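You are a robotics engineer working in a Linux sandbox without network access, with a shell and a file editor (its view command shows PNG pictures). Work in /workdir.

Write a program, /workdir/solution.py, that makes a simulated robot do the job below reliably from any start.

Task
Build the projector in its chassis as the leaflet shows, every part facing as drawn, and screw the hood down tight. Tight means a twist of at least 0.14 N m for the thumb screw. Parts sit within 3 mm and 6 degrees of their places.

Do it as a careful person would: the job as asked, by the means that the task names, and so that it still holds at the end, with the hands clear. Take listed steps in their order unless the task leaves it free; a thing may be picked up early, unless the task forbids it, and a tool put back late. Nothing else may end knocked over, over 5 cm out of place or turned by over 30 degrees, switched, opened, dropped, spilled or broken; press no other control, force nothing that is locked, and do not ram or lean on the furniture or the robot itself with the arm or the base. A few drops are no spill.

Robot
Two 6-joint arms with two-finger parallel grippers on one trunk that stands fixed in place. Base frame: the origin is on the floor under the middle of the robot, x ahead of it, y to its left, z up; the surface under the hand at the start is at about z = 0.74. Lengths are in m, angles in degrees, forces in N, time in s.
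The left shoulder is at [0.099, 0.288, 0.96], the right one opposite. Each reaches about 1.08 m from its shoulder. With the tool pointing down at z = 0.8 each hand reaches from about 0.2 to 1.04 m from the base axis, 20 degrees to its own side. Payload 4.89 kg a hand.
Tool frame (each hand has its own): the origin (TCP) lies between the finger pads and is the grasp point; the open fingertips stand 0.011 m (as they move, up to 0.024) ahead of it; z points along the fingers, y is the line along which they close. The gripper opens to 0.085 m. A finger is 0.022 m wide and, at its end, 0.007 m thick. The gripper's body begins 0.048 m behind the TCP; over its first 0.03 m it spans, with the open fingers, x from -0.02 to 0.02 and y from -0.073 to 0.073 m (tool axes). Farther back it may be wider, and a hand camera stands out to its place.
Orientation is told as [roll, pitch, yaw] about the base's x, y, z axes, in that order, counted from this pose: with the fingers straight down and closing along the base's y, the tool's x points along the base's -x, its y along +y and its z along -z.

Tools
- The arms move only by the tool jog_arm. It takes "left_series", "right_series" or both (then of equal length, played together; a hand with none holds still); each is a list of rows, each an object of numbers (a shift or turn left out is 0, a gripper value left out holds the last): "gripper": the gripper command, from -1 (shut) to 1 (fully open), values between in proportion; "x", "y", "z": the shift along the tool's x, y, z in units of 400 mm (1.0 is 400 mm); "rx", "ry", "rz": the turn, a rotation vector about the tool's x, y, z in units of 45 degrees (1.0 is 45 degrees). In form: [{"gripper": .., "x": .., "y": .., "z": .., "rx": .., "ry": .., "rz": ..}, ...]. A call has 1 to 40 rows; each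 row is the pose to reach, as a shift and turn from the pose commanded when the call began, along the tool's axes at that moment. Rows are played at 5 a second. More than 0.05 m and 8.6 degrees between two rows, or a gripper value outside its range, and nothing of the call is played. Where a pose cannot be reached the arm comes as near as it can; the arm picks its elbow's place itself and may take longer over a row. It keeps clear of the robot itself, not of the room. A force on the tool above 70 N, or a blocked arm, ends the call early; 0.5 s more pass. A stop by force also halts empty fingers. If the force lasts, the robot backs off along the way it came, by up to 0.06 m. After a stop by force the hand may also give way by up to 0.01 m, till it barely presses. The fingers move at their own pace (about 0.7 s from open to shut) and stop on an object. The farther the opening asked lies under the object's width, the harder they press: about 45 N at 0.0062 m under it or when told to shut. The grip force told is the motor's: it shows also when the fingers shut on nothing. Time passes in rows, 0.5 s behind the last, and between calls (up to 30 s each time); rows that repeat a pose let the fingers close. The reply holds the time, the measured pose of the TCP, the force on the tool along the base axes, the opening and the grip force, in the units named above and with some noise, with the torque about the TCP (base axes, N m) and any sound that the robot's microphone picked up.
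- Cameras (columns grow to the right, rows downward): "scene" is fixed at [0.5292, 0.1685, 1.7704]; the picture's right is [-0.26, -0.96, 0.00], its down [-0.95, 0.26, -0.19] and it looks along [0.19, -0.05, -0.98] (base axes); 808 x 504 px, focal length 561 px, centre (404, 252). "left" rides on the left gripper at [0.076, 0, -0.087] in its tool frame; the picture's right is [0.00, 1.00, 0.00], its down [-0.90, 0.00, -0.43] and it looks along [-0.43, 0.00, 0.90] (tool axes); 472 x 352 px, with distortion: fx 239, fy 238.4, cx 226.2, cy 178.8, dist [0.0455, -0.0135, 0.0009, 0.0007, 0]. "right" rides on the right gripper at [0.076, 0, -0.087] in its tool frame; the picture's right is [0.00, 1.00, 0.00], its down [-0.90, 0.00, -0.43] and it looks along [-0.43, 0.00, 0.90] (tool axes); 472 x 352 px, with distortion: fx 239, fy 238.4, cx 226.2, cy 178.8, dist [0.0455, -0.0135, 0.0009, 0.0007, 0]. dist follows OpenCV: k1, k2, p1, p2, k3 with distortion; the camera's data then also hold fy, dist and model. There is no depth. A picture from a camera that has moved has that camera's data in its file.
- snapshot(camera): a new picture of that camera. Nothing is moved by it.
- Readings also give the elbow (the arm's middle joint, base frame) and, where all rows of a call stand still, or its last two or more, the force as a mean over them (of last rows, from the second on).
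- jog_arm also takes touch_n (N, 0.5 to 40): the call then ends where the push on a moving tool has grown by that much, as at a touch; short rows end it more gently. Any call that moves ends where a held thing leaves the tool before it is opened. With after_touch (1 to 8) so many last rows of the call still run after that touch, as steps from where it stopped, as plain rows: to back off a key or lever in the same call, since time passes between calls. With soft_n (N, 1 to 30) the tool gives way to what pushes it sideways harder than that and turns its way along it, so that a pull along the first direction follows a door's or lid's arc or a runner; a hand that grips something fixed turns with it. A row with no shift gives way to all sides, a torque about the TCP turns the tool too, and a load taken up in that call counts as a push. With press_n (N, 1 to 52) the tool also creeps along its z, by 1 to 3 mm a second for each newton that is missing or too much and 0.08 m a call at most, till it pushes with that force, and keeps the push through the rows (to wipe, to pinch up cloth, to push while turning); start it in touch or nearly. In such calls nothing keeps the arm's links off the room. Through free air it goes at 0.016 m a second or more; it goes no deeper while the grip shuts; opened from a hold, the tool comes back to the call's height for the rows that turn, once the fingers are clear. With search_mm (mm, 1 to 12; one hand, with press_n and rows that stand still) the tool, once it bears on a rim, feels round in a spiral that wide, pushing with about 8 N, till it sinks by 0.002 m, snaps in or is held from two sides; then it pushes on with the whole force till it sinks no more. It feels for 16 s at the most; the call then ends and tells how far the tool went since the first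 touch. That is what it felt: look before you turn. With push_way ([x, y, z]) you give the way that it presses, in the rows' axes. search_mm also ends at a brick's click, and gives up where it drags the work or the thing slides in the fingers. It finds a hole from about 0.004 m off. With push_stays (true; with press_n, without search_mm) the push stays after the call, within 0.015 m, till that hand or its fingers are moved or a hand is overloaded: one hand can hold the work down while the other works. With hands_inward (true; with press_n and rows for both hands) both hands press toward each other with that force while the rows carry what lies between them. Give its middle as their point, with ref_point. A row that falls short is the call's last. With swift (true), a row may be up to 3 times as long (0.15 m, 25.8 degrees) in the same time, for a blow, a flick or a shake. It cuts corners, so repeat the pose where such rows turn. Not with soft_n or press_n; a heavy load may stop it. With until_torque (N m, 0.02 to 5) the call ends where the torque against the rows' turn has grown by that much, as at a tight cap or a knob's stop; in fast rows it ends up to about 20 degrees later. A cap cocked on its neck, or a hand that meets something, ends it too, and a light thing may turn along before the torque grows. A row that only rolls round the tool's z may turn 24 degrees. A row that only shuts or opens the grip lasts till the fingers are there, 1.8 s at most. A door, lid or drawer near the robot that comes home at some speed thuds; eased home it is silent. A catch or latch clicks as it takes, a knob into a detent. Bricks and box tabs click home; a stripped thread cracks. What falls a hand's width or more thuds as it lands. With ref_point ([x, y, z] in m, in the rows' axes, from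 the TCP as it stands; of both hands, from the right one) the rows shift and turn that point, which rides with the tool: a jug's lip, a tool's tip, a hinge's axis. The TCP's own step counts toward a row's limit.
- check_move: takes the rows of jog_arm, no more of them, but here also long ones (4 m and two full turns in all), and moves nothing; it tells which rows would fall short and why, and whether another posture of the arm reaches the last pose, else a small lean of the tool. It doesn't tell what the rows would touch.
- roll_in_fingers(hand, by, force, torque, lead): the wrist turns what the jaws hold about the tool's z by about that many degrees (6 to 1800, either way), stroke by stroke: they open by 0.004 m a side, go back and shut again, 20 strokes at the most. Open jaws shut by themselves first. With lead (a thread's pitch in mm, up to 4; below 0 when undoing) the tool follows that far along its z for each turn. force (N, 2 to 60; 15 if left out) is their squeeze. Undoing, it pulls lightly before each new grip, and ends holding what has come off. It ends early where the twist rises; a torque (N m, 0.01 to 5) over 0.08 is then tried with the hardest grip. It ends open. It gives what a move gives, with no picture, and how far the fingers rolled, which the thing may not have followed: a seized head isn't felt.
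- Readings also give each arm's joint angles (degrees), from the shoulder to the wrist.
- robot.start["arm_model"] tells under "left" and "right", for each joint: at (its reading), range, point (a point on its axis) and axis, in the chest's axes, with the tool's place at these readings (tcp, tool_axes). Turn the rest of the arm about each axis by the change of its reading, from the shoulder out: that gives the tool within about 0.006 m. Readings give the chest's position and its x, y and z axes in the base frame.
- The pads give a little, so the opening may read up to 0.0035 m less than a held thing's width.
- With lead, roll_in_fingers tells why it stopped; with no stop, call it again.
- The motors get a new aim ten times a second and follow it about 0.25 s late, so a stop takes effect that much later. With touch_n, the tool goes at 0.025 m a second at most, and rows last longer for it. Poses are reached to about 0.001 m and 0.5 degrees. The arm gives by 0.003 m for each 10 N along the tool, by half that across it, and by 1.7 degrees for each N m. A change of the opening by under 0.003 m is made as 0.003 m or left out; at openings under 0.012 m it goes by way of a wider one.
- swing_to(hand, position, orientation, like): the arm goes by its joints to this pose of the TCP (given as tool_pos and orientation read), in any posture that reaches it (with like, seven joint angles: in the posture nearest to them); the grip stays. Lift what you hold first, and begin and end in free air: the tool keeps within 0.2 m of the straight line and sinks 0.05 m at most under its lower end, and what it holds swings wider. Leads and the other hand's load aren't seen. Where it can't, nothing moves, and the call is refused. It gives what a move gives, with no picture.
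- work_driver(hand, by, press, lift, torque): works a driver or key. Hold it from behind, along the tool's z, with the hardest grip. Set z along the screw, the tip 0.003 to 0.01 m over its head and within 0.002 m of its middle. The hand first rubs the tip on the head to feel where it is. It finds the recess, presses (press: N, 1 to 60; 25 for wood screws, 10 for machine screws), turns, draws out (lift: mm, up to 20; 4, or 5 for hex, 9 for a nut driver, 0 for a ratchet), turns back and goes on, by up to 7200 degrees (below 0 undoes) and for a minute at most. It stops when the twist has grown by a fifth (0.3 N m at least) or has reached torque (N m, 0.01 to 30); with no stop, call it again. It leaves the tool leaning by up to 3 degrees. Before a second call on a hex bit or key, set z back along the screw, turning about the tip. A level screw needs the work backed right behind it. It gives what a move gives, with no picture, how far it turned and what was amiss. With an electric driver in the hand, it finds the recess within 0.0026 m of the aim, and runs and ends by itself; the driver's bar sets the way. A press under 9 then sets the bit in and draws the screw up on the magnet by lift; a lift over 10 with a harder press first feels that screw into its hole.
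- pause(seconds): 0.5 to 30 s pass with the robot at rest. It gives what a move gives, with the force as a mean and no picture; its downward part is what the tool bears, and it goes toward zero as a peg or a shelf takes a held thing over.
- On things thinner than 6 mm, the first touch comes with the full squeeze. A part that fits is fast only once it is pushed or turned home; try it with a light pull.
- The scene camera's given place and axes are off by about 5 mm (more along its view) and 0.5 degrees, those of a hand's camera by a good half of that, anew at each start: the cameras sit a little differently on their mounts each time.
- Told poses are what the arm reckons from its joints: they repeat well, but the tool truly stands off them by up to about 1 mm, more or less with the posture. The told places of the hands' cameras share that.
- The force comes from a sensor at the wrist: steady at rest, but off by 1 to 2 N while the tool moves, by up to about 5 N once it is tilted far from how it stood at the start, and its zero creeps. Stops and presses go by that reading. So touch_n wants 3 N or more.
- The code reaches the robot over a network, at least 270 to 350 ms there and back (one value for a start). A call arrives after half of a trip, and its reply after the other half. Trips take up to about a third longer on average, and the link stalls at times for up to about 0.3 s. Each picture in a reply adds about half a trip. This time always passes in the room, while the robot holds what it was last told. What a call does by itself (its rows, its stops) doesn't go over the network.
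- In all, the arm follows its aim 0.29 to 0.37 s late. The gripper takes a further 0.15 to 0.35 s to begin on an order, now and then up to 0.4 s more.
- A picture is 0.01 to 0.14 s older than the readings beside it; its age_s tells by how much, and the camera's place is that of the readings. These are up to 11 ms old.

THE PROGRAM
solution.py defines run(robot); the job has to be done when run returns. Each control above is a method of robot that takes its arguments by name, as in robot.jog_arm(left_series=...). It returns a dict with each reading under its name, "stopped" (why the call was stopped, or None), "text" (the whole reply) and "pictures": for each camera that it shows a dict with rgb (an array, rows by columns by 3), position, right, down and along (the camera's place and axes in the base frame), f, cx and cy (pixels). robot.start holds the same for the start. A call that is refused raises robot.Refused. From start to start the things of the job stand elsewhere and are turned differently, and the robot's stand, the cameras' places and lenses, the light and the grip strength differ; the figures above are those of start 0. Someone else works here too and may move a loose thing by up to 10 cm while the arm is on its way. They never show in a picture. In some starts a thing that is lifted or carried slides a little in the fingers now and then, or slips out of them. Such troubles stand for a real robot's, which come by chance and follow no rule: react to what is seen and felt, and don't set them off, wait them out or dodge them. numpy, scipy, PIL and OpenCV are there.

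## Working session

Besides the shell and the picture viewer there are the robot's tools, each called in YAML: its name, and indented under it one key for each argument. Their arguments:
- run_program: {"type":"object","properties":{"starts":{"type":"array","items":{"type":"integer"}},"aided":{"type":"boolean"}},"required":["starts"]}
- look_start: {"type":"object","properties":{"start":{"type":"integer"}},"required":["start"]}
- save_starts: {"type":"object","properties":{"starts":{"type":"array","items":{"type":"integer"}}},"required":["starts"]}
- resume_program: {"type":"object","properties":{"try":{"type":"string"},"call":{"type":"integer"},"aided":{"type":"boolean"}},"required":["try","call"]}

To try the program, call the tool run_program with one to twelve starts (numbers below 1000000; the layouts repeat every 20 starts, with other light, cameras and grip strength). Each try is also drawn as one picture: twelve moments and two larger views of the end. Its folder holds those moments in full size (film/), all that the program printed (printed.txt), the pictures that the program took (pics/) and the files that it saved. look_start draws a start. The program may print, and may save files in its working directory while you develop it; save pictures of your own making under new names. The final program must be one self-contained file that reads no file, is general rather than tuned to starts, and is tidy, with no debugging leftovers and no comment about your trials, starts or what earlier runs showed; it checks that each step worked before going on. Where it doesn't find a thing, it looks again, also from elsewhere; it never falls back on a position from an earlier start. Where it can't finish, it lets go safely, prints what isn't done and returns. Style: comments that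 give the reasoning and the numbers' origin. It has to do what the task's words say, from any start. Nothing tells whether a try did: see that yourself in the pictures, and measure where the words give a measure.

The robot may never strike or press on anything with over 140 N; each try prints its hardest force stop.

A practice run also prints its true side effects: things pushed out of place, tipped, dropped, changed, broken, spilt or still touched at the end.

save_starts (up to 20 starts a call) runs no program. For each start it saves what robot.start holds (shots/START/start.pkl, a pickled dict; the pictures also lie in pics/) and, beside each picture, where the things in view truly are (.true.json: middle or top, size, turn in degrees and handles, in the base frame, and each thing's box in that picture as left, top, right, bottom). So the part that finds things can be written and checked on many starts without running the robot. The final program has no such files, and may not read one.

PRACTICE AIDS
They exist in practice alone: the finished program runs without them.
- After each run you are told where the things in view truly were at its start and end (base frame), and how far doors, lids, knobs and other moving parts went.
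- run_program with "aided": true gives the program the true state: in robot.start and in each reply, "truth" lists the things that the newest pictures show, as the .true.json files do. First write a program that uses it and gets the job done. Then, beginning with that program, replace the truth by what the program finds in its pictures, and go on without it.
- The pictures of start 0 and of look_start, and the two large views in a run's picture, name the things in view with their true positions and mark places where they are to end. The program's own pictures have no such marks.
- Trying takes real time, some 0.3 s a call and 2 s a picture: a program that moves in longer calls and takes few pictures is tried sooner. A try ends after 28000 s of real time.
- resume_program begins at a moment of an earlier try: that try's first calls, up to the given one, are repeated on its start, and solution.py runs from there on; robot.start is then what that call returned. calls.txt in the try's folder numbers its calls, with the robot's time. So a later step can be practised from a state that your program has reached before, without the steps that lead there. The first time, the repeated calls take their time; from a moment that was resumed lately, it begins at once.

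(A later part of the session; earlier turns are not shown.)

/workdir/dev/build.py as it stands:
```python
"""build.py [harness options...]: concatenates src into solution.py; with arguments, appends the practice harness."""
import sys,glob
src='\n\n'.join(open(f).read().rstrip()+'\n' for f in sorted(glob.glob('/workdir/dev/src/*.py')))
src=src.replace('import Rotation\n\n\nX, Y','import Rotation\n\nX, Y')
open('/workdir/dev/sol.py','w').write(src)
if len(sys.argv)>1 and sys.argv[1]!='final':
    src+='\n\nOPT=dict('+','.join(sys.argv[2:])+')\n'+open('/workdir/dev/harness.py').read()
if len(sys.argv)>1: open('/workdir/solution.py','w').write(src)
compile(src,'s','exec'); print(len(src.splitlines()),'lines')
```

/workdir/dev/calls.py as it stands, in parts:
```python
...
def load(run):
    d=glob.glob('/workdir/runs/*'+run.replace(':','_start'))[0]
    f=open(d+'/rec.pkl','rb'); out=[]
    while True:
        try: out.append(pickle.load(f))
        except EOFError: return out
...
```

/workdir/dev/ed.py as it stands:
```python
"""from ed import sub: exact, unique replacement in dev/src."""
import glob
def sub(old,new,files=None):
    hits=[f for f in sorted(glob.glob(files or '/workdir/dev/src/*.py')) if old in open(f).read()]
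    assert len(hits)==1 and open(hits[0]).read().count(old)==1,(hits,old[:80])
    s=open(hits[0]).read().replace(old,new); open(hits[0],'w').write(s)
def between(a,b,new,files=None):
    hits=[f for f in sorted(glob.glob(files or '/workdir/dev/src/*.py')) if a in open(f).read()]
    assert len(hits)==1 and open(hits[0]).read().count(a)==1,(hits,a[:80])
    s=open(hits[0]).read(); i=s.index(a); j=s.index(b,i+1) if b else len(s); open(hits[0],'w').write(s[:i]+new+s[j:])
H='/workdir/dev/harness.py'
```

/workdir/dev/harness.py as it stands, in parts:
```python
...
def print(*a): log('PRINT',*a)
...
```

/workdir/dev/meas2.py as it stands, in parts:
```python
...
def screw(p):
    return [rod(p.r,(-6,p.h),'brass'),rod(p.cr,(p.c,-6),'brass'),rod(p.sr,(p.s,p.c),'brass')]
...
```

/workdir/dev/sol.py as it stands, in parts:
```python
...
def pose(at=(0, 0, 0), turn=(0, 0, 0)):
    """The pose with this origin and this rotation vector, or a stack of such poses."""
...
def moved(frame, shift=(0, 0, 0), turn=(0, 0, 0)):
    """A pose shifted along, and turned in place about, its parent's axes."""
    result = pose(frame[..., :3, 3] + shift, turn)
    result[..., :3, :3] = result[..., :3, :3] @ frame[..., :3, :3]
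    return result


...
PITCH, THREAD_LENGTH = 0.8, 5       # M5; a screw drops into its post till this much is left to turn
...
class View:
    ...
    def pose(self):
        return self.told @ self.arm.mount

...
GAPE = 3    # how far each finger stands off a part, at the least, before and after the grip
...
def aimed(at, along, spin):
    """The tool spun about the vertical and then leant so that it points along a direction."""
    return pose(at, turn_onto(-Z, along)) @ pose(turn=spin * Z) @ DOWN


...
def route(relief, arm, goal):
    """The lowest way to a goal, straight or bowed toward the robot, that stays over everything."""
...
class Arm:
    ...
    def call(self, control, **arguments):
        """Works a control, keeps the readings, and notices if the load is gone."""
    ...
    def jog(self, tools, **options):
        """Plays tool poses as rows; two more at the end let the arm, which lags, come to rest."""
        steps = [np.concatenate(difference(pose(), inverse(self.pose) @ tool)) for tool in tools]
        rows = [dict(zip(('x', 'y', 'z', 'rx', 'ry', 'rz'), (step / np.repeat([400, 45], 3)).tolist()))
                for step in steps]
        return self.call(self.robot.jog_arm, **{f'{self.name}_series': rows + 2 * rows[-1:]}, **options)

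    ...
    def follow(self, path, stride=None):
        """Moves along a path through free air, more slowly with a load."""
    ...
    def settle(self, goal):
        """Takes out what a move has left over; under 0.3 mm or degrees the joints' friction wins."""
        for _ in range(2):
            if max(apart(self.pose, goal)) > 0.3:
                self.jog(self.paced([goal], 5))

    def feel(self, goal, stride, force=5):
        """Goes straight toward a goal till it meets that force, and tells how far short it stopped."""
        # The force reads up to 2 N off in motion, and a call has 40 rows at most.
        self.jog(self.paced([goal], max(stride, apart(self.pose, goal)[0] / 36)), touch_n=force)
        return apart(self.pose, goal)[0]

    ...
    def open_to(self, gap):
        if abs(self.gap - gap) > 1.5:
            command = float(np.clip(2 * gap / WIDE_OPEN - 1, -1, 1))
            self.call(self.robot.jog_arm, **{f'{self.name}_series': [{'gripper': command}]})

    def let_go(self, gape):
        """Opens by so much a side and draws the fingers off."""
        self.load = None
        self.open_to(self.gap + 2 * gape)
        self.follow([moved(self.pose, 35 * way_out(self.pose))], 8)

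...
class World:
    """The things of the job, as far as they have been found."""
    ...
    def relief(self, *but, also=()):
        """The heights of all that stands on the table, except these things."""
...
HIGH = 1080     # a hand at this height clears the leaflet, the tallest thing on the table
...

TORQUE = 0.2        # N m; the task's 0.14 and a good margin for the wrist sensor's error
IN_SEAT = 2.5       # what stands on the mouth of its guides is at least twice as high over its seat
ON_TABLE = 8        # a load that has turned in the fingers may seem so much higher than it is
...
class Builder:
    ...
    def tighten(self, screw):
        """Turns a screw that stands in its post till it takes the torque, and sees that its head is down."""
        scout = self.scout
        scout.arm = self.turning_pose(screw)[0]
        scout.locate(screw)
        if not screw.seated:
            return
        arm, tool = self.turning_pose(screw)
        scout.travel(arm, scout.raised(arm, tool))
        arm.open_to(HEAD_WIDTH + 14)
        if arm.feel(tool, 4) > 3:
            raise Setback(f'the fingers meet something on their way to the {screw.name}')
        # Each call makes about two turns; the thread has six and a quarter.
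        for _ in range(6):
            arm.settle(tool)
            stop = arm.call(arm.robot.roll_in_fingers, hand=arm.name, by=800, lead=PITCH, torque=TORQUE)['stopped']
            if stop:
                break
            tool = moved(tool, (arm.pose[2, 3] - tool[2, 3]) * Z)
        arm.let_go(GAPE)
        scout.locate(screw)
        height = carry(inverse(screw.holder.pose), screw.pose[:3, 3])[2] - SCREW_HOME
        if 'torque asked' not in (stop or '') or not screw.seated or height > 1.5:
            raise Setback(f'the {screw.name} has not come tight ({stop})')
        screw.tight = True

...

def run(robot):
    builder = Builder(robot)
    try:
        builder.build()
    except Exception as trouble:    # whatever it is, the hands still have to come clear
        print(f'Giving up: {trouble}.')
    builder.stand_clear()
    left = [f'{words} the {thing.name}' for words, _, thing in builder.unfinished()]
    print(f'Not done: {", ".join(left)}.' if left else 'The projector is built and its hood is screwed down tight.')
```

resume_program:
  try: "021_start80"
  call: 392
  aided: true

```text
start 80: the program ran to its end; ended at 1402 s after 78 calls; force stops 0; side effects: none; picture: runs/022_start80/film.png
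truly, at the start (base frame, m): finned lamp block middle [0.961, 0.376, 0.761], turned -176.0 degrees; blue light funnel middle [0.695, 0.247, 0.761], turned -15.0 degrees; fresnel lens middle [0.89, 0.395, 0.767], turned -90.0 degrees; picture panel middle [0.89, 0.355, 0.767], turned -90.0 degrees; fresnel lens middle [0.89, 0.275, 0.767], turned -90.0 degrees; fold mirror middle [0.89, 0.315, 0.767], turned -90.0 degrees; lens unit middle [0.653, 0.133, 0.76], turned -25.0 degrees; cooling fan middle [0.742, -0.078, 0.76], turned 175.0 degrees; driver board middle [0.89, 0.235, 0.765], turned -90.0 degrees; projector hood middle [0.753, -0.225, 0.774], turned -17.0 degrees; thumb screw middle [0.622, 0.029, 0.751], turned -15.0 degrees; thumb screw middle [0.821, -0.084, 0.751], turned 81.0 degrees; projector chassis middle [0.83, 0.07, 0.772], turned -90.0 degrees
truly, at the end (base frame, m): lens unit middle [0.778, 0.002, 0.77], turned -90.0 degrees; projector hood middle [0.831, 0.069, 0.784], turned -90.0 degrees; thumb screw middle [0.778, 0.155, 0.802], turned 135.0 degrees; thumb screw middle [0.882, -0.016, 0.802], turned -168.0 degrees
```

```bash
cd /workdir; cat runs/022_start80/log.txt; cd dev; python build.py final
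```

```text
right 0 hand yaw 46.2 torque -0.02 screw -162.0 grip 24.2
right 1 hand yaw 45.1 torque 0.07 screw -163.0 grip 23.2
right 2 hand yaw 43.7 torque 0.08 screw -164.0 grip 23.7
right 3 hand yaw 41.9 torque 0.07 screw -164.0 grip 23.8
right 4 hand yaw 40.5 torque 0.07 screw -165.0 grip 23.6
right 5 hand yaw 39.1 torque 0.07 screw -165.0 grip 24.2
right 6 hand yaw 37.7 torque 0.08 screw -166.0 grip 24.4
right 7 hand yaw 36.0 torque 0.07 screw -166.0 grip 24.2
right 8 hand yaw 34.5 torque 0.07 screw -167.0 grip 23.9
right 9 hand yaw 33.1 torque 0.06 screw -167.0 grip 23.9
right 10 hand yaw 31.7 torque 0.07 screw -168.0 grip 24.3
right 11 hand yaw 30.0 torque 0.06 screw -168.0 grip 23.6
right 12 hand yaw 28.6 torque 0.07 screw -168.0 grip 24.3
right 13 hand yaw 27.1 torque 0.06 screw -168.0 grip 23.9
left 0 hand yaw 6.7 torque 0.01 screw 141.0 grip 25.6
left 1 hand yaw 5.3 torque 0.04 screw 141.0 grip 25.2
left 2 hand yaw 3.8 torque 0.06 screw 140.0 grip 25.0
left 3 hand yaw 2.5 torque 0.05 screw 140.0 grip 24.5
left 4 hand yaw 1.0 torque 0.04 screw 139.0 grip 24.7
left 5 hand yaw -0.6 torque 0.06 screw 139.0 grip 24.6
left 6 hand yaw -2.0 torque 0.04 screw 138.0 grip 24.0
left 7 hand yaw -3.7 torque 0.06 screw 138.0 grip 25.1
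left 8 hand yaw -5.1 torque 0.02 screw 138.0 grip 24.8
left 9 hand yaw -6.6 torque 0.06 screw 137.0 grip 24.8
left 10 hand yaw -8.0 torque 0.04 screw 137.0 grip 24.8
left 11 hand yaw -9.5 torque 0.07 screw 136.0 grip 24.9
left 12 hand yaw -11.1 torque 0.06 screw 135.0 grip 24.6
left 13 hand yaw -12.5 torque 0.03 screw 135.0 grip 24.9
1958 lines
```

```bash
cd /workdir/dev; cat > tq.py <<'E'
from calls import load
import numpy as np,sys
for run in sys.argv[1:]:
    R=load(run); out=[]
    for i,(n,kw,r) in enumerate(R):
        if n=='roll_in_fingers':
            h=kw['hand']; p=r[h+'_tool_pos']
            def sc(r):
                t=min([t for t in r['truth'] if 'screw' in t['name']],key=lambda t:np.linalg.norm(np.subtract(t['centre'],p))); return t['yaw'],t['centre'][2]*1000
            if not out: y0=sc(R[i-1][2])[0]; out=[f"{run} {h[0]} from {y0:.0f}"]
            out.append('%.0f>%.0f,z%.0f(%.0fs)'%(r['fingers rolled'] if 'fingers rolled' in r else -1,*sc(r),r['time']-R[i-1][2]['time']))
            if r['stopped']: print(*out,'total mod360 %.0f'%((y0-sc(r)[0])%360)); out=[]
E
python tq.py 021:80 021:81 021:82 021:83 021:84 021:85 021:86 021:91 021:97; python - <<'E'
from calls import load
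R=load('021:80'); print(R[363][2]['text']); print([t for t in R[363][2]['truth'] if 'screw' in t['name']][0])
E
```

```text
021:80 r from -150 800>132,z805(54s) 800>44,z803(54s) 556>-162,z802(49s) total mod360 12
021:80 l from 147 800>68,z805(54s) 800>-12,z803(54s) 561>141,z802(50s) total mod360 6
021:81 r from -62 800>-142,z805(54s) 800>139,z803(54s) 555>-77,z802(49s) total mod360 15
021:81 r from -140 800>141,z805(55s) 800>62,z803(54s) 565>-155,z802(50s) total mod360 15
021:82 r from 147 800>68,z805(53s) 800>-12,z803(54s) 567>133,z802(49s) total mod360 14
021:82 r from 150 800>70,z805(53s) 800>-10,z803(53s) 557>137,z802(49s) total mod360 13
021:83 l from 139 800>59,z805(53s) 800>-20,z803(53s) 559>129,z802(49s) total mod360 10
021:83 l from 150 800>69,z805(52s) 800>-12,z803(52s) 565>136,z802(48s) total mod360 14
021:84 r from -150 800>130,z805(52s) 800>51,z803(53s) 558>-164,z802(48s) total mod360 14
021:84 r from -120 800>161,z805(52s) 800>81,z803(54s) 568>-124,z802(49s) total mod360 4
021:85 l from 147 800>67,z805(53s) 800>-14,z803(52s) 558>130,z802(48s) total mod360 17
021:85 l from 161 800>82,z805(53s) 800>2,z803(54s) 558>150,z802(49s) total mod360 11
021:86 r from -139 800>142,z805(55s) 800>61,z803(55s) 554>-147,z802(49s) total mod360 8
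021:86 r from -134 800>145,z805(54s) 800>66,z803(54s) 554>-154,z802(50s) total mod360 20
021:91 r from -153 800>129,z805(54s) 800>49,z803(54s) 554>-162,z802(50s) total mod360 9
021:91 r from -4 800>-84,z805(54s) 800>-164,z803(54s) 559>-15,z802(50s) total mod360 11
021:97 r from 138 800>59,z805(52s) 800>-21,z803(53s) 559>127,z802(48s) total mod360 11
021:97 r from -145 800>136,z805(52s) 800>56,z803(52s) 559>-156,z802(48s) total mod360 11
time: 1043.2
left_tool_pos: [0.4513, 0.6201, 1.0801]
left_orientation: [0.0, 0.3, -0.2]
left_contact_force: [-0.5, -0.3, 0.3]
left_mean force: [-0.39, -0.48, 0.08]
left_wrist_torque: [0.02, -0.07, -0.02]
left_finger_gap: 0.0851
left_grip_force: 0.0
left_joint angles: [-44.7, -9.2, 0.0, 107.6, 98.1, 90.2, -44.9]
left_elbow: [0.0172, 0.3672, 1.3801]
right_tool_pos: [0.8816, -0.0165, 0.8306]
right_orientation: [-0.6, -2.8, 46.5]
right_contact_force: [0.0, -0.8, -1.0]
right_mean force: [0.0, -0.9, -1.01]
right_wrist_torque: [0.12, 0.02, 0.0]
right_finger_gap: 0.0326
right_grip_force: 0.0
right_joint angles: [17.5, 71.3, 0.0, 22.8, 96.8, 89.2, -28.9]
right_elbow: [0.442, -0.2921, 1.096]
chest position: [-0.0001, 0.0003, 0.9601]
chest axes: [[1.0, 0.0, 0.0], [0.0, 1.0, 0.0], [0.0, 0.0, 1.0]]
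fingers rolled: 556.0
strokes: 6
stopped: the twist at the wrist rose to the torque asked for
{'name': 'thumb screw', 'centre': [0.778, 0.155, 0.807], 'size': [0.022, 0.022, 0.028], 'yaw': 147.0, 'tilt': 0, 'foot_top_z': [0.793, 0.821]}
```

```bash
cd /workdir/dev; python - <<'E'
open('/workdir/solution.py','w').write(open('sol.py').read()+'''

def run(robot):
    w=World(robot); f=open('log.txt','w')
    def rep(tag,a,r):
        h=a.name; tr=r.get('truth') or robot.snapshot(camera=h).get('truth')
        t=min([t for t in tr if 'screw' in t['name']],key=lambda t:np.linalg.norm(np.subtract(t['centre'],r[h+'_tool_pos'])))
        ex=[l[:60] for l in r['text'].split('\\n') if not l.startswith(('left','right','chest','time'))]
        print(h[0],tag,'hand',r[h+'_orientation'][2],'tq',r[h+'_wrist_torque'][2],'screw',t['yaw'],'grip',r[h+'_grip_force'],*ex,file=f,flush=True)
    a=w.arms[1]; robot.snapshot(camera='right')
    for tq in (0.05,0.1,0.14,0.14,0.2,0.2,0.2,0.14,0.25,0.3,0.35,0.4,0.5,0.7):
        rep('roll %.2f'%tq,a,a.call(robot.roll_in_fingers,hand='right',by=800,lead=0.8,torque=tq))
    a.let_go(3); a.follow(route(w.relief(),a,aimed((450,-620,HIGH),-Z,0)))
    a=w.arms[0]; T=aimed((778.4,155.3,836.8),-Z,0)
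    a.follow(route(w.relief(),a,moved(T,(0,0,60)))); a.open_to(36); robot.snapshot(camera='left'); a.feel(T,4)
    for k in range(4):
        a.settle(T); r=a.call(robot.roll_in_fingers,hand='left',by=800,lead=0.8,torque=0.2); rep('roll .2',a,r); T=moved(T,(a.pose[2,3]-T[2,3])*Z)
        if r['stopped']: break
    for step,tq in ((2,0.1),(2,0.14),(2,0.14),(2,0.18),(2,0.22),(4,0.14),(4,0.22),(4,0.3),(8,0.4)):
        a.settle(T); a.open_to(0); rep('grip',a,a.call(robot.pause,seconds=0.5))
        rep('until %.2f step %d'%(tq,step),a,a.jog([a.pose@pose(turn=step*(k+1)*Z) for k in range(10)],until_torque=tq)); a.open_to(32)
    a.let_go(3)
''')
E
```

```text
(no output)
```

resume_program:
  try: "021_start80"
  call: 362
  aided: true

```text
start 80: the program ran to its end; ended at 1604 s after 86 calls; force stops 0; side effects: none; picture: runs/023_start80/film.png
truly, at the start (base frame, m): finned lamp block middle [0.961, 0.376, 0.761], turned -176.0 degrees; blue light funnel middle [0.695, 0.247, 0.761], turned -15.0 degrees; fresnel lens middle [0.89, 0.395, 0.767], turned -90.0 degrees; picture panel middle [0.89, 0.355, 0.767], turned -90.0 degrees; fresnel lens middle [0.89, 0.275, 0.767], turned -90.0 degrees; fold mirror middle [0.89, 0.315, 0.767], turned -90.0 degrees; lens unit middle [0.653, 0.133, 0.76], turned -25.0 degrees; cooling fan middle [0.742, -0.078, 0.76], turned 175.0 degrees; driver board middle [0.89, 0.235, 0.765], turned -90.0 degrees; projector hood middle [0.753, -0.225, 0.774], turned -17.0 degrees; thumb screw middle [0.622, 0.029, 0.751], turned -15.0 degrees; thumb screw middle [0.821, -0.084, 0.751], turned 81.0 degrees; projector chassis middle [0.83, 0.07, 0.772], turned -90.0 degrees
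truly, at the end (base frame, m): lens unit middle [0.778, 0.002, 0.77], turned -90.0 degrees; projector hood middle [0.83, 0.07, 0.784], turned -90.0 degrees; thumb screw middle [0.778, 0.155, 0.802], turned 126.0 degrees; thumb screw middle [0.882, -0.015, 0.802], turned 164.0 degrees; projector chassis middle [0.83, 0.07, 0.772], turned -90.0 degrees; projector leaflet middle [1.1, 0.075, 0.873], turned -105.0 degrees
```

```bash
cd /workdir; cat runs/023_start80/log.txt; cd dev; python build.py final
```

```text
r roll 0.05 hand 19.5 tq -0.03 screw -136.0 grip 0.0 fingers rolled: 511.0 strokes: 6 stopped: the twist at the wrist rose to the torque asked for
r roll 0.10 hand 11.5 tq -0.03 screw -145.0 grip 0.1 fingers rolled: 1.0 strokes: 2 stopped: the twist at the wrist rose to the torque asked for
r roll 0.14 hand 6.4 tq -0.02 screw -149.0 grip 0.0 fingers rolled: 0.0 strokes: 2 stopped: the twist at the wrist rose to the torque asked for
r roll 0.14 hand 3.4 tq -0.02 screw -147.0 grip 0.1 fingers rolled: 0.0 strokes: 2 stopped: the twist at the wrist rose to the torque asked for
r roll 0.20 hand -12.4 tq 0.0 screw -159.0 grip 0.1 fingers rolled: 0.0 strokes: 2 stopped: the twist at the wrist rose to the torque asked for
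r roll 0.20 hand -15.7 tq -0.01 screw -161.0 grip 0.0 fingers rolled: 0.0 strokes: 2 stopped: the twist at the wrist rose to the torque asked for
r roll 0.20 hand -17.7 tq -0.01 screw -162.0 grip 0.2 fingers rolled: 0.0 strokes: 2 stopped: the twist at the wrist rose to the torque asked for
r roll 0.14 hand -18.5 tq -0.02 screw -163.0 grip 0.0 fingers rolled: 0.0 strokes: 2 stopped: the twist at the wrist rose to the torque asked for
r roll 0.25 hand -21.7 tq 0.0 screw -164.0 grip 0.1 fingers rolled: 0.0 strokes: 2 stopped: the twist at the wrist rose to the torque asked for
r roll 0.30 hand -25.2 tq -0.02 screw -167.0 grip 0.1 fingers rolled: 45.0 strokes: 2 stopped: the twist at the wrist rose to the torque asked for
r roll 0.35 hand 4.1 tq -0.02 screw -173.0 grip 0.1 fingers rolled: 111.0 strokes: 4 stopped: it turns too hard, or the strokes slip, at about 0.
r roll 0.40 hand -0.9 tq -0.02 screw -180.0 grip 0.2 fingers rolled: 167.0 strokes: 4 stopped: it turns too hard, or the strokes slip, at about 0.
r roll 0.50 hand 10.5 tq -0.02 screw 168.0 grip 0.1 fingers rolled: 495.0 strokes: 8 stopped: it turns too hard, or the strokes slip, at about 0.
r roll 0.70 hand -19.4 tq -0.01 screw 165.0 grip 0.0 fingers rolled: 197.0 strokes: 4 stopped: it turns too hard, or the strokes slip, at about 0.
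l roll .2 hand -79.6 tq -0.02 screw 67.0 grip 0.1 fingers rolled: 800.0 strokes: 6
l roll .2 hand -80.2 tq 0.0 screw -13.0 grip 0.0 fingers rolled: 800.0 strokes: 6
l roll .2 hand 25.2 tq -0.01 screw 137.0 grip 0.0 fingers rolled: 565.0 strokes: 6 stopped: the twist at the wrist rose to the torque asked for
l grip hand -0.2 tq -0.01 screw 137.0 grip 28.8
l until 0.10 step 2 hand -1.0 tq -0.2 screw 138.0 grip 28.8 stopped in row 2 (left hand): the torque grew by the amount 
l grip hand -0.2 tq -0.02 screw 138.0 grip 28.6
l until 0.14 step 2 hand -1.9 tq -0.21 screw 139.0 grip 28.9 stopped in row 3 (left hand): the torque grew by the amount 
l grip hand 0.3 tq -0.03 screw 140.0 grip 29.2
l until 0.14 step 2 hand -2.2 tq -0.18 screw 140.0 grip 28.3 stopped in row 3 (left hand): the torque grew by the amount 
l grip hand 0.1 tq -0.01 screw 141.0 grip 28.5
l until 0.18 step 2 hand -2.5 tq -0.2 screw 141.0 grip 28.9 stopped in row 3 (left hand): the torque grew by the amount 
l grip hand 0.3 tq -0.02 screw 142.0 grip 29.3
l until 0.22 step 2 hand -9.0 tq -0.15 screw 137.0 grip 29.0 stopped in row 6 (left hand): the torque grew by the amount 
l grip hand 0.0 tq -0.03 screw 138.0 grip 29.3
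l until 0.14 step 4 hand -2.3 tq -0.19 screw 141.0 grip 28.9 stopped in row 3 (left hand): the torque grew by the amount 
l grip hand -0.1 tq -0.09 screw 141.0 grip 28.6
l until 0.22 step 4 hand -3.8 tq -0.19 screw 141.0 grip 29.2 stopped in row 3 (left hand): the torque grew by the amount 
l grip hand -0.1 tq -0.02 screw 142.0 grip 28.5
l until 0.30 step 4 hand -20.0 tq -0.19 screw 130.0 grip 28.8 stopped in row 6 (left hand): the torque grew by the amount 
l grip hand 0.1 tq 0.0 screw 130.0 grip 29.1
l until 0.40 step 8 hand -79.7 tq 0.1 screw 126.0 grip 28.5
1958 lines
```

```bash
cd /workdir/dev; python - <<'E'
from calls import load
import glob
o=[]
for d in sorted(glob.glob('/workdir/runs/02[01]_*')+glob.glob('/workdir/runs/01[78]_*')):
    run=d.split('/')[-1].replace('_start',':'); R=load(run)
    g={h:max(r.get(h+'_grip_force',0) for n,kw,r in R) for h in ('left','right')}
    o.append((round(max(g.values())),run,[(i,kw['hand'][0]) for i,(n,kw,r) in enumerate(R) if n=='roll_in_fingers' and r['stopped']]))
o.sort(); print([x[0] for x in o]); print(*o[:4],*o[-3:],sep='\n')
E
```

```text
[24, 25, 26, 26, 27, 28, 28, 28, 31, 31, 31, 31, 31, 32, 33, 33, 33, 34, 34, 34, 35, 35, 36, 37, 37, 38, 39, 40, 40, 40, 41, 42, 43, 43, 43, 44]
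(24, '017:48', [(398, 'r'), (421, 'r')])
(25, '020:28', [(581, 'r'), (603, 'r')])
(26, '017:57', [(395, 'r'), (418, 'r')])
(26, '021:91', [(442, 'r'), (465, 'r')])
(43, '021:82', [(373, 'r'), (396, 'r')])
(43, '021:97', [(392, 'r'), (415, 'r')])
(44, '018:63', [(561, 'l'), (584, 'l')])
```

```bash
cd /workdir/dev; python - <<'E'
from ed import *
sub("""TORQUE = 0.2        # N m; the task's 0.14 and a good margin for the wrist sensor's error
""","""TORQUE = 0.2        # N m, which has to be felt: the task's 0.14 and a margin for the wrist sensor's error
LAST_NIP = 0.26     # N m, tried on top of that; it is about what a weak grip passes on before the pads slip
""")
sub("""            tool = moved(tool, (arm.pose[2, 3] - tool[2, 3]) * Z)
        arm.let_go(GAPE)
""","""            tool = moved(tool, (arm.pose[2, 3] - tool[2, 3]) * Z)
        felt = 'torque asked' in (stop or '')
        if felt:
            arm.call(arm.robot.roll_in_fingers, hand=arm.name, by=30, lead=PITCH, torque=LAST_NIP)
        arm.let_go(GAPE)
""")
sub("if 'torque asked' not in (stop or '') or not screw.seated or height > 1.5:","if not felt or not screw.seated or height > 1.5:")
E
python build.py dev
```

```text
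2073 lines
```

run_program:
  starts: [48,63,90,92,93,94,95,96,98,99]
  aided: true

```text
start 48: the program ran to its end; ended at 1406 s after 434 calls; force stops 0; side effects: none; picture: runs/024_start48/film.png
truly, at the start (base frame, m): finned lamp block middle [0.69, 0.049, 0.761], turned -45.0 degrees; blue light funnel middle [0.657, -0.066, 0.761], turned 175.0 degrees; fresnel lens middle [0.84, 0.195, 0.767], turned -90.0 degrees; picture panel middle [0.84, 0.155, 0.767], turned -90.0 degrees; fresnel lens middle [0.84, 0.075, 0.767], turned -90.0 degrees; fold mirror middle [0.84, 0.115, 0.767], turned -90.0 degrees; lens unit middle [0.745, 0.185, 0.76], turned -149.0 degrees; cooling fan middle [0.775, 0.052, 0.76], turned 98.0 degrees; driver board middle [0.84, 0.035, 0.765], turned -90.0 degrees; projector hood middle [0.789, -0.498, 0.774], turned 164.0 degrees; thumb screw middle [0.601, -0.352, 0.751], turned -101.0 degrees; thumb screw middle [0.906, -0.18, 0.751], turned 110.0 degrees; projector chassis middle [0.78, -0.13, 0.772], turned -90.0 degrees
truly, at the end (base frame, m): finned lamp block middle [0.808, -0.054, 0.771], turned -90.0 degrees; blue light funnel middle [0.808, -0.091, 0.771], turned -90.0 degrees; fresnel lens middle [0.808, -0.124, 0.772], turned -90.0 degrees; picture panel middle [0.808, -0.145, 0.772], turned 90.0 degrees; fresnel lens middle [0.808, -0.166, 0.772], turned -90.0 degrees; fold mirror middle [0.808, -0.199, 0.772], turned -45.0 degrees; lens unit middle [0.729, -0.199, 0.77], turned -90.0 degrees; projector hood middle [0.78, -0.13, 0.784], turned -90.0 degrees; thumb screw middle [0.832, -0.215, 0.802], turned -173.0 degrees

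start 63: the program ran to its end; ended at 1359 s after 422 calls; force stops 0; side effects: none; picture: runs/024_start63/film.png
truly, at the start (base frame, m): finned lamp block middle [0.579, 0.3, 0.761], turned -98.0 degrees; blue light funnel middle [0.673, 0.496, 0.761], turned 88.0 degrees; fresnel lens middle [0.74, 0.395, 0.767], turned -90.0 degrees; picture panel middle [0.74, 0.355, 0.767], turned -90.0 degrees; fresnel lens middle [0.74, 0.275, 0.767], turned -90.0 degrees; fold mirror middle [0.74, 0.315, 0.767], turned -90.0 degrees; lens unit middle [0.831, 0.381, 0.76], turned 26.0 degrees; cooling fan middle [0.618, 0.391, 0.76], turned 42.0 degrees; driver board middle [0.74, 0.235, 0.765], turned -90.0 degrees; projector hood middle [0.569, -0.166, 0.774], turned 171.0 degrees; thumb screw middle [0.552, 0.118, 0.751], turned 112.0 degrees; thumb screw middle [0.459, 0.008, 0.751], turned 58.0 degrees; projector chassis middle [0.68, 0.07, 0.772], turned -90.0 degrees; projector leaflet middle [0.95, 0.016, 0.873], turned -96.0 degrees
truly, at the end (base frame, m): lens unit middle [0.629, 0.002, 0.77], turned -90.0 degrees; projector hood middle [0.681, 0.071, 0.784], turned -90.0 degrees; thumb screw middle [0.732, -0.015, 0.802], turned 126.0 degrees; thumb screw middle [0.628, 0.155, 0.802], turned 132.0 degrees

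start 90: the program ran to its end; ended at 1377 s after 425 calls; force stops 0; side effects: none; picture: runs/024_start90/film.png
truly, at the start (base frame, m): finned lamp block middle [0.957, 0.176, 0.761], turned -92.0 degrees; blue light funnel middle [0.696, 0.078, 0.761], turned -121.0 degrees; fresnel lens middle [0.79, 0.245, 0.767], turned -90.0 degrees; picture panel middle [0.79, 0.205, 0.767], turned -90.0 degrees; fresnel lens middle [0.79, 0.125, 0.767], turned -90.0 degrees; fold mirror middle [0.79, 0.165, 0.767], turned -90.0 degrees; lens unit middle [0.552, 0.036, 0.76], turned -84.0 degrees; cooling fan middle [0.52, -0.116, 0.76], turned -41.0 degrees; driver board middle [0.79, 0.085, 0.765], turned -90.0 degrees; projector hood middle [0.703, -0.438, 0.774], turned 171.0 degrees; thumb screw middle [0.704, -0.241, 0.751], turned -76.0 degrees; thumb screw middle [0.774, -0.277, 0.751], turned -177.0 degrees; projector chassis middle [0.73, -0.08, 0.772], turned -90.0 degrees
truly, at the end (base frame, m): finned lamp block middle [0.758, -0.004, 0.771], turned -90.0 degrees; blue light funnel middle [0.758, -0.041, 0.771], turned -90.0 degrees; fresnel lens middle [0.758, -0.074, 0.772], turned 90.0 degrees; picture panel middle [0.759, -0.095, 0.772], turned 90.0 degrees; fresnel lens middle [0.759, -0.116, 0.772], turned 90.0 degrees; fold mirror middle [0.759, -0.148, 0.772], turned -45.0 degrees; lens unit middle [0.679, -0.148, 0.77], turned -90.0 degrees; cooling fan middle [0.696, -0.024, 0.77], turned -90.0 degrees; driver board middle [0.684, -0.082, 0.77], turned 0.0 degrees; projector hood middle [0.73, -0.08, 0.784], turned -90.0 degrees; thumb screw middle [0.782, -0.165, 0.802], turned -105.0 degrees; thumb screw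 middle [0.678, 0.005, 0.802], turned -140.0 degrees

start 92: the program ran to its end; ended at 1461 s after 467 calls; force stops 0; side effects: none; picture: runs/024_start92/film.png
truly, at the start (base frame, m): finned lamp block middle [0.704, 0.131, 0.761], turned 100.0 degrees; blue light funnel middle [0.747, 0.223, 0.761], turned -11.0 degrees; fresnel lens middle [0.89, 0.295, 0.767], turned -90.0 degrees; picture panel middle [0.89, 0.255, 0.767], turned -90.0 degrees; fresnel lens middle [0.89, 0.175, 0.767], turned -90.0 degrees; fold mirror middle [0.89, 0.215, 0.767], turned -90.0 degrees; lens unit middle [0.788, -0.173, 0.76], turned 113.0 degrees; cooling fan middle [0.674, 0.239, 0.76], turned 37.0 degrees; driver board middle [0.89, 0.135, 0.765], turned -90.0 degrees; projector hood middle [0.849, -0.359, 0.774], turned -85.0 degrees; thumb screw middle [0.727, -0.234, 0.751], turned -172.0 degrees; thumb screw middle [0.931, -0.102, 0.751], turned 51.0 degrees; projector chassis middle [0.83, -0.03, 0.772], turned -90.0 degrees
truly, at the end (base frame, m): finned lamp block middle [0.858, 0.046, 0.771], turned -90.0 degrees; blue light funnel middle [0.858, 0.009, 0.771], turned -90.0 degrees; fresnel lens middle [0.858, -0.024, 0.772], turned -90.0 degrees; picture panel middle [0.858, -0.045, 0.772], turned -90.0 degrees; fresnel lens middle [0.858, -0.066, 0.772], turned -89.0 degrees; fold mirror middle [0.859, -0.098, 0.772], turned -45.0 degrees; lens unit middle [0.779, -0.099, 0.77], turned -90.0 degrees; cooling fan middle [0.796, 0.026, 0.77], turned 90.0 degrees; driver board middle [0.784, -0.033, 0.77], turned 0.0 degrees; projector hood middle [0.83, -0.03, 0.784], turned -90.0 degrees; thumb screw middle [0.882,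 -0.115, 0.802], turned -165.0 degrees; thumb screw middle [0.778, 0.055, 0.802], turned -157.0 degrees

start 93: the program ran to its end; ended at 1561 s after 458 calls; force stops 0; side effects: none; picture: runs/024_start93/film.png
truly, at the start (base frame, m): finned lamp block middle [0.537, 0.258, 0.761], turned 119.0 degrees; blue light funnel middle [0.565, 0.126, 0.761], turned -106.0 degrees; fresnel lens middle [0.69, 0.195, 0.767], turned -90.0 degrees; picture panel middle [0.69, 0.155, 0.767], turned -90.0 degrees; fresnel lens middle [0.69, 0.075, 0.767], turned -90.0 degrees; fold mirror middle [0.69, 0.115, 0.767], turned -90.0 degrees; lens unit middle [0.486, -0.04, 0.76], turned 69.0 degrees; cooling fan middle [0.785, 0.056, 0.76], turned -78.0 degrees; driver board middle [0.69, 0.035, 0.765], turned -90.0 degrees; projector hood middle [0.555, -0.421, 0.774], turned 132.0 degrees; thumb screw middle [0.453, -0.122, 0.751], turned -95.0 degrees; thumb screw middle [0.585, 0.015, 0.751], turned -34.0 degrees; projector chassis middle [0.63, -0.13, 0.772], turned -90.0 degrees; projector leaflet middle [0.878, -0.24, 0.873], turned -74.0 degrees
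truly, at the end (base frame, m): finned lamp block middle [0.658, -0.053, 0.771], turned -90.0 degrees; blue light funnel middle [0.658, -0.091, 0.771], turned -89.0 degrees; fresnel lens middle [0.658, -0.124, 0.772], turned 90.0 degrees; picture panel middle [0.658, -0.145, 0.772], turned 90.0 degrees; fresnel lens middle [0.658, -0.166, 0.772], turned 90.0 degrees; lens unit middle [0.578, -0.198, 0.77], turned -90.0 degrees; projector hood middle [0.63, -0.13, 0.784], turned -90.0 degrees; thumb screw middle [0.682, -0.215, 0.802], turned -164.0 degrees; thumb screw middle [0.578, -0.045, 0.802], turned -145.0 degrees

start 94: the program ran to its end; ended at 1576 s after 498 calls; force stops 0; side effects: none; picture: runs/024_start94/film.png
truly, at the start (base frame, m): finned lamp block middle [0.662, 0.073, 0.761], turned -168.0 degrees; blue light funnel middle [0.772, 0.236, 0.761], turned -139.0 degrees; fresnel lens middle [0.89, 0.245, 0.767], turned -90.0 degrees; picture panel middle [0.89, 0.205, 0.767], turned -90.0 degrees; fresnel lens middle [0.89, 0.125, 0.767], turned -90.0 degrees; fold mirror middle [0.89, 0.165, 0.767], turned -90.0 degrees; lens unit middle [0.69, -0.029, 0.76], turned -8.0 degrees; cooling fan middle [0.721, 0.032, 0.76], turned -73.0 degrees; driver board middle [0.89, 0.085, 0.765], turned -90.0 degrees; projector hood middle [0.853, -0.413, 0.774], turned 3.0 degrees; thumb screw middle [0.931, -0.107, 0.751], turned 102.0 degrees; thumb screw middle [0.609, -0.015, 0.751], turned -151.0 degrees
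truly, at the end (base frame, m): lens unit middle [0.778, -0.147, 0.77], turned -90.0 degrees; projector hood middle [0.83, -0.079, 0.784], turned -90.0 degrees; thumb screw middle [0.882, -0.165, 0.802], turned 110.0 degrees; thumb screw middle [0.778, 0.005, 0.802], turned -161.0 degrees

start 95: the program ran to its end; ended at 1341 s after 402 calls; force stops 0; side effects: none; picture: runs/024_start95/film.png
truly, at the start (base frame, m): finned lamp block middle [0.554, 0.29, 0.761], turned 166.0 degrees; blue light funnel middle [0.531, 0.002, 0.761], turned -101.0 degrees; fresnel lens middle [0.74, 0.295, 0.767], turned -90.0 degrees; picture panel middle [0.74, 0.255, 0.767], turned -90.0 degrees; fresnel lens middle [0.74, 0.175, 0.767], turned -90.0 degrees; fold mirror middle [0.74, 0.215, 0.767], turned -90.0 degrees; lens unit middle [0.833, 0.323, 0.76], turned 134.0 degrees; cooling fan middle [0.642, -0.179, 0.76], turned -125.0 degrees; driver board middle [0.74, 0.135, 0.765], turned -90.0 degrees; projector hood middle [0.7, -0.318, 0.774], turned -94.0 degrees; thumb screw middle [0.476, -0.21, 0.751], turned 161.0 degrees; thumb screw middle [0.502, -0.266, 0.751], turned 93.0 degrees; projector chassis middle [0.68, -0.03, 0.772], turned -90.0 degrees; projector leaflet middle [0.944, -0.104, 0.873], turned -73.0 degrees
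truly, at the end (base frame, m): finned lamp block middle [0.708, 0.046, 0.771], turned -90.0 degrees; blue light funnel middle [0.708, 0.009, 0.771], turned -91.0 degrees; fresnel lens middle [0.708, -0.024, 0.772], turned 90.0 degrees; picture panel middle [0.708, -0.045, 0.772], turned 90.0 degrees; fresnel lens middle [0.708, -0.066, 0.772], turned -90.0 degrees; fold mirror middle [0.708, -0.098, 0.772], turned -45.0 degrees; lens unit middle [0.628, -0.098, 0.77], turned -90.0 degrees; driver board middle [0.634, -0.032, 0.77], turned 0.0 degrees; projector hood middle [0.68, -0.03, 0.784], turned -90.0 degrees; thumb screw middle [0.732, -0.115, 0.802], turned -158.0 degrees; thumb screw middle [0.628, 0.055, 0.802], turned -154.0 degrees

start 96: the program ran to its end; ended at 1423 s after 449 calls; force stops 0; side effects: none; picture: runs/024_start96/film.png
truly, at the start (base frame, m): finned lamp block middle [0.518, 0.404, 0.761], turned -29.0 degrees; blue light funnel middle [0.641, 0.484, 0.761], turned 139.0 degrees; fresnel lens middle [0.69, 0.345, 0.767], turned -90.0 degrees; picture panel middle [0.69, 0.305, 0.767], turned -90.0 degrees; fresnel lens middle [0.69, 0.225, 0.767], turned -90.0 degrees; fold mirror middle [0.69, 0.265, 0.767], turned -90.0 degrees; lens unit middle [0.544, 0.285, 0.76], turned -155.0 degrees; cooling fan middle [0.579, 0.387, 0.76], turned 99.0 degrees; driver board middle [0.69, 0.185, 0.765], turned -90.0 degrees; projector hood middle [0.575, -0.295, 0.774], turned -37.0 degrees; thumb screw middle [0.473, 0.0, 0.751], turned 52.0 degrees; thumb screw middle [0.542, -0.124, 0.751], turned -89.0 degrees; projector chassis middle [0.63, 0.02, 0.772], turned -90.0 degrees; projector leaflet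 middle [0.883, -0.046, 0.873], turned -103.0 degrees
truly, at the end (base frame, m): projector hood middle [0.63, 0.02, 0.784], turned -90.0 degrees; thumb screw middle [0.578, 0.105, 0.802], turned 136.0 degrees

start 98: the program ran to its end; ended at 313 s after 97 calls; force stops 0; side effects: none; picture: runs/024_start98/film.png
truly, at the start (base frame, m): finned lamp block middle [0.612, 0.479, 0.761], turned 39.0 degrees; blue light funnel middle [0.529, 0.339, 0.761], turned -163.0 degrees; fresnel lens middle [0.69, 0.395, 0.767], turned -90.0 degrees; picture panel middle [0.69, 0.355, 0.767], turned -90.0 degrees; fresnel lens middle [0.69, 0.275, 0.767], turned -90.0 degrees; fold mirror middle [0.69, 0.315, 0.767], turned -90.0 degrees; lens unit middle [0.44, 0.198, 0.76], turned -99.0 degrees; cooling fan middle [0.723, 0.117, 0.76], turned -8.0 degrees; driver board middle [0.69, 0.235, 0.765], turned -90.0 degrees; projector hood middle [0.656, -0.21, 0.774], turned 79.0 degrees; thumb screw middle [0.47, 0.123, 0.751], turned -138.0 degrees; thumb screw middle [0.449, 0.014, 0.751], turned -80.0 degrees; projector chassis middle [0.63, 0.07, 0.772], turned -90.0 degrees; projector leaflet middle [0.904, 0.05, 0.873], turned -99.0 degrees
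truly, at the end (base frame, m): finned lamp block middle [0.612, 0.479, 0.761], turned 39.0 degrees; blue light funnel middle [0.529, 0.339, 0.761], turned -163.0 degrees; fresnel lens middle [0.69, 0.395, 0.767], turned -90.0 degrees; picture panel middle [0.69, 0.355, 0.767], turned -90.0 degrees; fresnel lens middle [0.69, 0.275, 0.767], turned -90.0 degrees; fold mirror middle [0.69, 0.315, 0.767], turned -90.0 degrees; lens unit middle [0.44, 0.198, 0.76], turned -99.0 degrees; cooling fan middle [0.723, 0.117, 0.76], turned -8.0 degrees; driver board middle [0.69, 0.235, 0.765], turned -90.0 degrees; projector hood middle [0.656, -0.21, 0.774], turned 79.0 degrees; thumb screw middle [0.47, 0.123, 0.751], turned -138.0 degrees; thumb screw middle [0.449, 0.014, 0.751], turned -80.0 degrees

start 99: the program ran to its end; ended at 1380 s after 425 calls; force stops 0; side effects: none; picture: runs/024_start99/film.png
truly, at the start (base frame, m): finned lamp block middle [0.601, 0.181, 0.761], turned 70.0 degrees; blue light funnel middle [0.972, 0.254, 0.761], turned 35.0 degrees; fresnel lens middle [0.84, 0.295, 0.767], turned -90.0 degrees; picture panel middle [0.84, 0.255, 0.767], turned -90.0 degrees; fresnel lens middle [0.84, 0.175, 0.767], turned -90.0 degrees; fold mirror middle [0.84, 0.215, 0.767], turned -90.0 degrees; lens unit middle [0.776, 0.38, 0.76], turned -124.0 degrees; cooling fan middle [0.808, -0.213, 0.76], turned -146.0 degrees; driver board middle [0.84, 0.135, 0.765], turned -90.0 degrees; projector hood middle [0.655, -0.375, 0.774], turned -67.0 degrees; thumb screw middle [0.896, -0.281, 0.751], turned -146.0 degrees; thumb screw middle [0.64, 0.091, 0.751], turned -96.0 degrees; projector chassis middle [0.78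, -0.03, 0.772], turned -90.0 degrees
truly, at the end (base frame, m): lens unit middle [0.728, -0.098, 0.77], turned -90.0 degrees; projector hood middle [0.78, -0.03, 0.784], turned -90.0 degrees; thumb screw middle [0.728, 0.055, 0.802], turned -154.0 degrees; thumb screw middle [0.832, -0.115, 0.802], turned 139.0 degrees
```

```bash
cd /workdir/dev; W=220 ./lg 024:98 0 100 | cut -c1-230 | tail -120
```

```text
24 seen leaflet 10 r (929.5 44.6 741.6|0 0 -102.8) s417086 v0.93 e0.37 w0.10 UNSURE ERR(25.5 -5.4 .6 yaw -4)
24 seen jig 10 r (635.8 71.2 740.3|0 0 -90.1) s161937 v0.83 e0.55 w0.41 UNSURE 
24 seen hood 10 r (655.6 -210.1 769.1|0 0 78.9) s145515 v0.99 e0.72 w0.50 ERR(-.4 -.1 4 yaw -0)
24 seen bin 10 r (979.9 -373.2 740.1|0 0 .8) s59418 v0.91 e0.41 w0.08 UNSURE 
35 calibrated right mount (-.9 -.3 2.3|.2 .1 .3) jig (629.8 70.2 741.2|0 0 -90) chassis (630 70.1 741.3|0 0 -90) ERR(0 .1 1.3 yaw -0)
47 calibrated left mount (.6 -3.6 -6.7|-.1 -.1 .3) jig (630.2 69.4 739.8|0 0 -89.9) chassis (630.3 69.4 740|0 0 -89.9) ERR(.3 -.6 0 yaw 0)
47 seen rack 10 r (689.9 314.5 740.6|0 0 -89.9) s57601 v0.56 e0.78 w0.67 
53 seen stand 10 r (495 -30.8 740.7|0 0 -90) s11675 v0.82 e0.96 w0.92 
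53 seen lens unit 10 r (451.6 195 760.9|0 0 -99.2) s10371 v0.91 e0.96 w0.94 ERR(-.3 -1.1 .9 yaw -0)
53 seen funnel 10 r (528.8 338.5 761.5|0 0 -163) s6053 v0.74 e0.83 w0.79 ERR(-.2 -.5 .6 yaw -0)
53 seen lamp 10 r (846.6 235.3 760|0 0 155.6) s2446 v0.53 e0.35 w0.22 UNSURE ERR(234.5 -243.7 -1 yaw 117)
53 seen fan 10 r (723 116.4 759.8|0 0 -8.3) s10587 v0.75 e0.87 w0.74 ERR(0 -.6 -.2 yaw -0)
53 seen first thumb screw 10 r (475.9 127.5 750.9|-103.9 -38.1 -103.9) s2413 v0.45 e0.91 w0.86 ERR(-.3 -.8 -.1 yaw -171 tilt 90/90)
53 seen second thumb screw 10 r (447.4 21.5 750.6|-60.3 -74.6 -60.3) s1455 v0.44 e0.88 w0.85 UNSURE ERR(.1 -.4 -.4 yaw -7 tilt 90/90)
74 seen lamp 20 r (840.9 224.8 762.3|0 0 155.4) s5171 v0.55 e0.36 w0.28 UNSURE ERR(228.8 -254.1 1.3 yaw 116)
96 seen lamp 30 r (838.8 220.3 762.1|0 0 152.4) s5428 v0.52 e0.35 w0.29 UNSURE ERR(226.7 -258.7 1.1 yaw 113)
96 PRINT Giving up: lamp is nowhere to be seen.
97 PRINT Not done: fit lamp, fit funnel, fit first fresnel lens, fit second fresnel lens, fit picture panel, fit mirror, fit lens unit, fit board, fit fan, fit hood, fit first thumb screw, fit second thumb screw, tighten
97 END pics 43
```

```bash
cd /workdir; ls runs | tail -12; for d in runs/024_*; do echo == $d; grep -E "PRINT|CRASH" $d/log.txt | cut -c1-200; done
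```

```text
022_start80
023_start80
024_start48
024_start63
024_start90
024_start92
024_start93
024_start94
024_start95
024_start96
024_start98
024_start99
== runs/024_start48
[434  1406s c 174] PRINT The projector is built and its hood is screwed down tight.
== runs/024_start63
[422  1358s c 156] PRINT The projector is built and its hood is screwed down tight.
== runs/024_start90
[317   807s c 145] PRINT Setback in trying to fit the first thumb screw: the first thumb screw has slipped out of the fingers.
[425  1377s c 163] PRINT The projector is built and its hood is screwed down tight.
== runs/024_start92
[215   548s c 171] PRINT Setback in trying to fit the mirror: the mirror is not where it was.
[467  1461s c 202] PRINT The projector is built and its hood is screwed down tight.
== runs/024_start93
[ 67   214s c 111] PRINT Setback in trying to fit the lamp: the lamp has slipped out of the fingers.
[458  1561s c 208] PRINT The projector is built and its hood is screwed down tight.
== runs/024_start94
[247   635s c 156] PRINT Setback in trying to fit the lens unit: the lens unit has slipped out of the fingers.
[342   878s c 182] PRINT Setback in trying to fit the hood: the hood has slipped out of the fingers.
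[498  1576s c 206] PRINT The projector is built and its hood is screwed down tight.
== runs/024_start95
[402  1340s c 150] PRINT The projector is built and its hood is screwed down tight.
== runs/024_start96
[317   793s c 136] PRINT Setback in trying to fit the first thumb screw: the first thumb screw has slipped out of the fingers.
[449  1422s c 157] PRINT The projector is built and its hood is screwed down tight.
== runs/024_start98
[ 96   278s c 328] PRINT Giving up: the lamp is nowhere to be seen.
[ 97   313s c 328] PRINT Not done: fit the lamp, fit the funnel, fit the first fresnel lens, fit the second fresnel lens, fit the picture panel, fit the mirror, fit the lens unit, fit the board, fit t
== runs/024_start99
[425  1380s c 167] PRINT The projector is built and its hood is screwed down tight.
```

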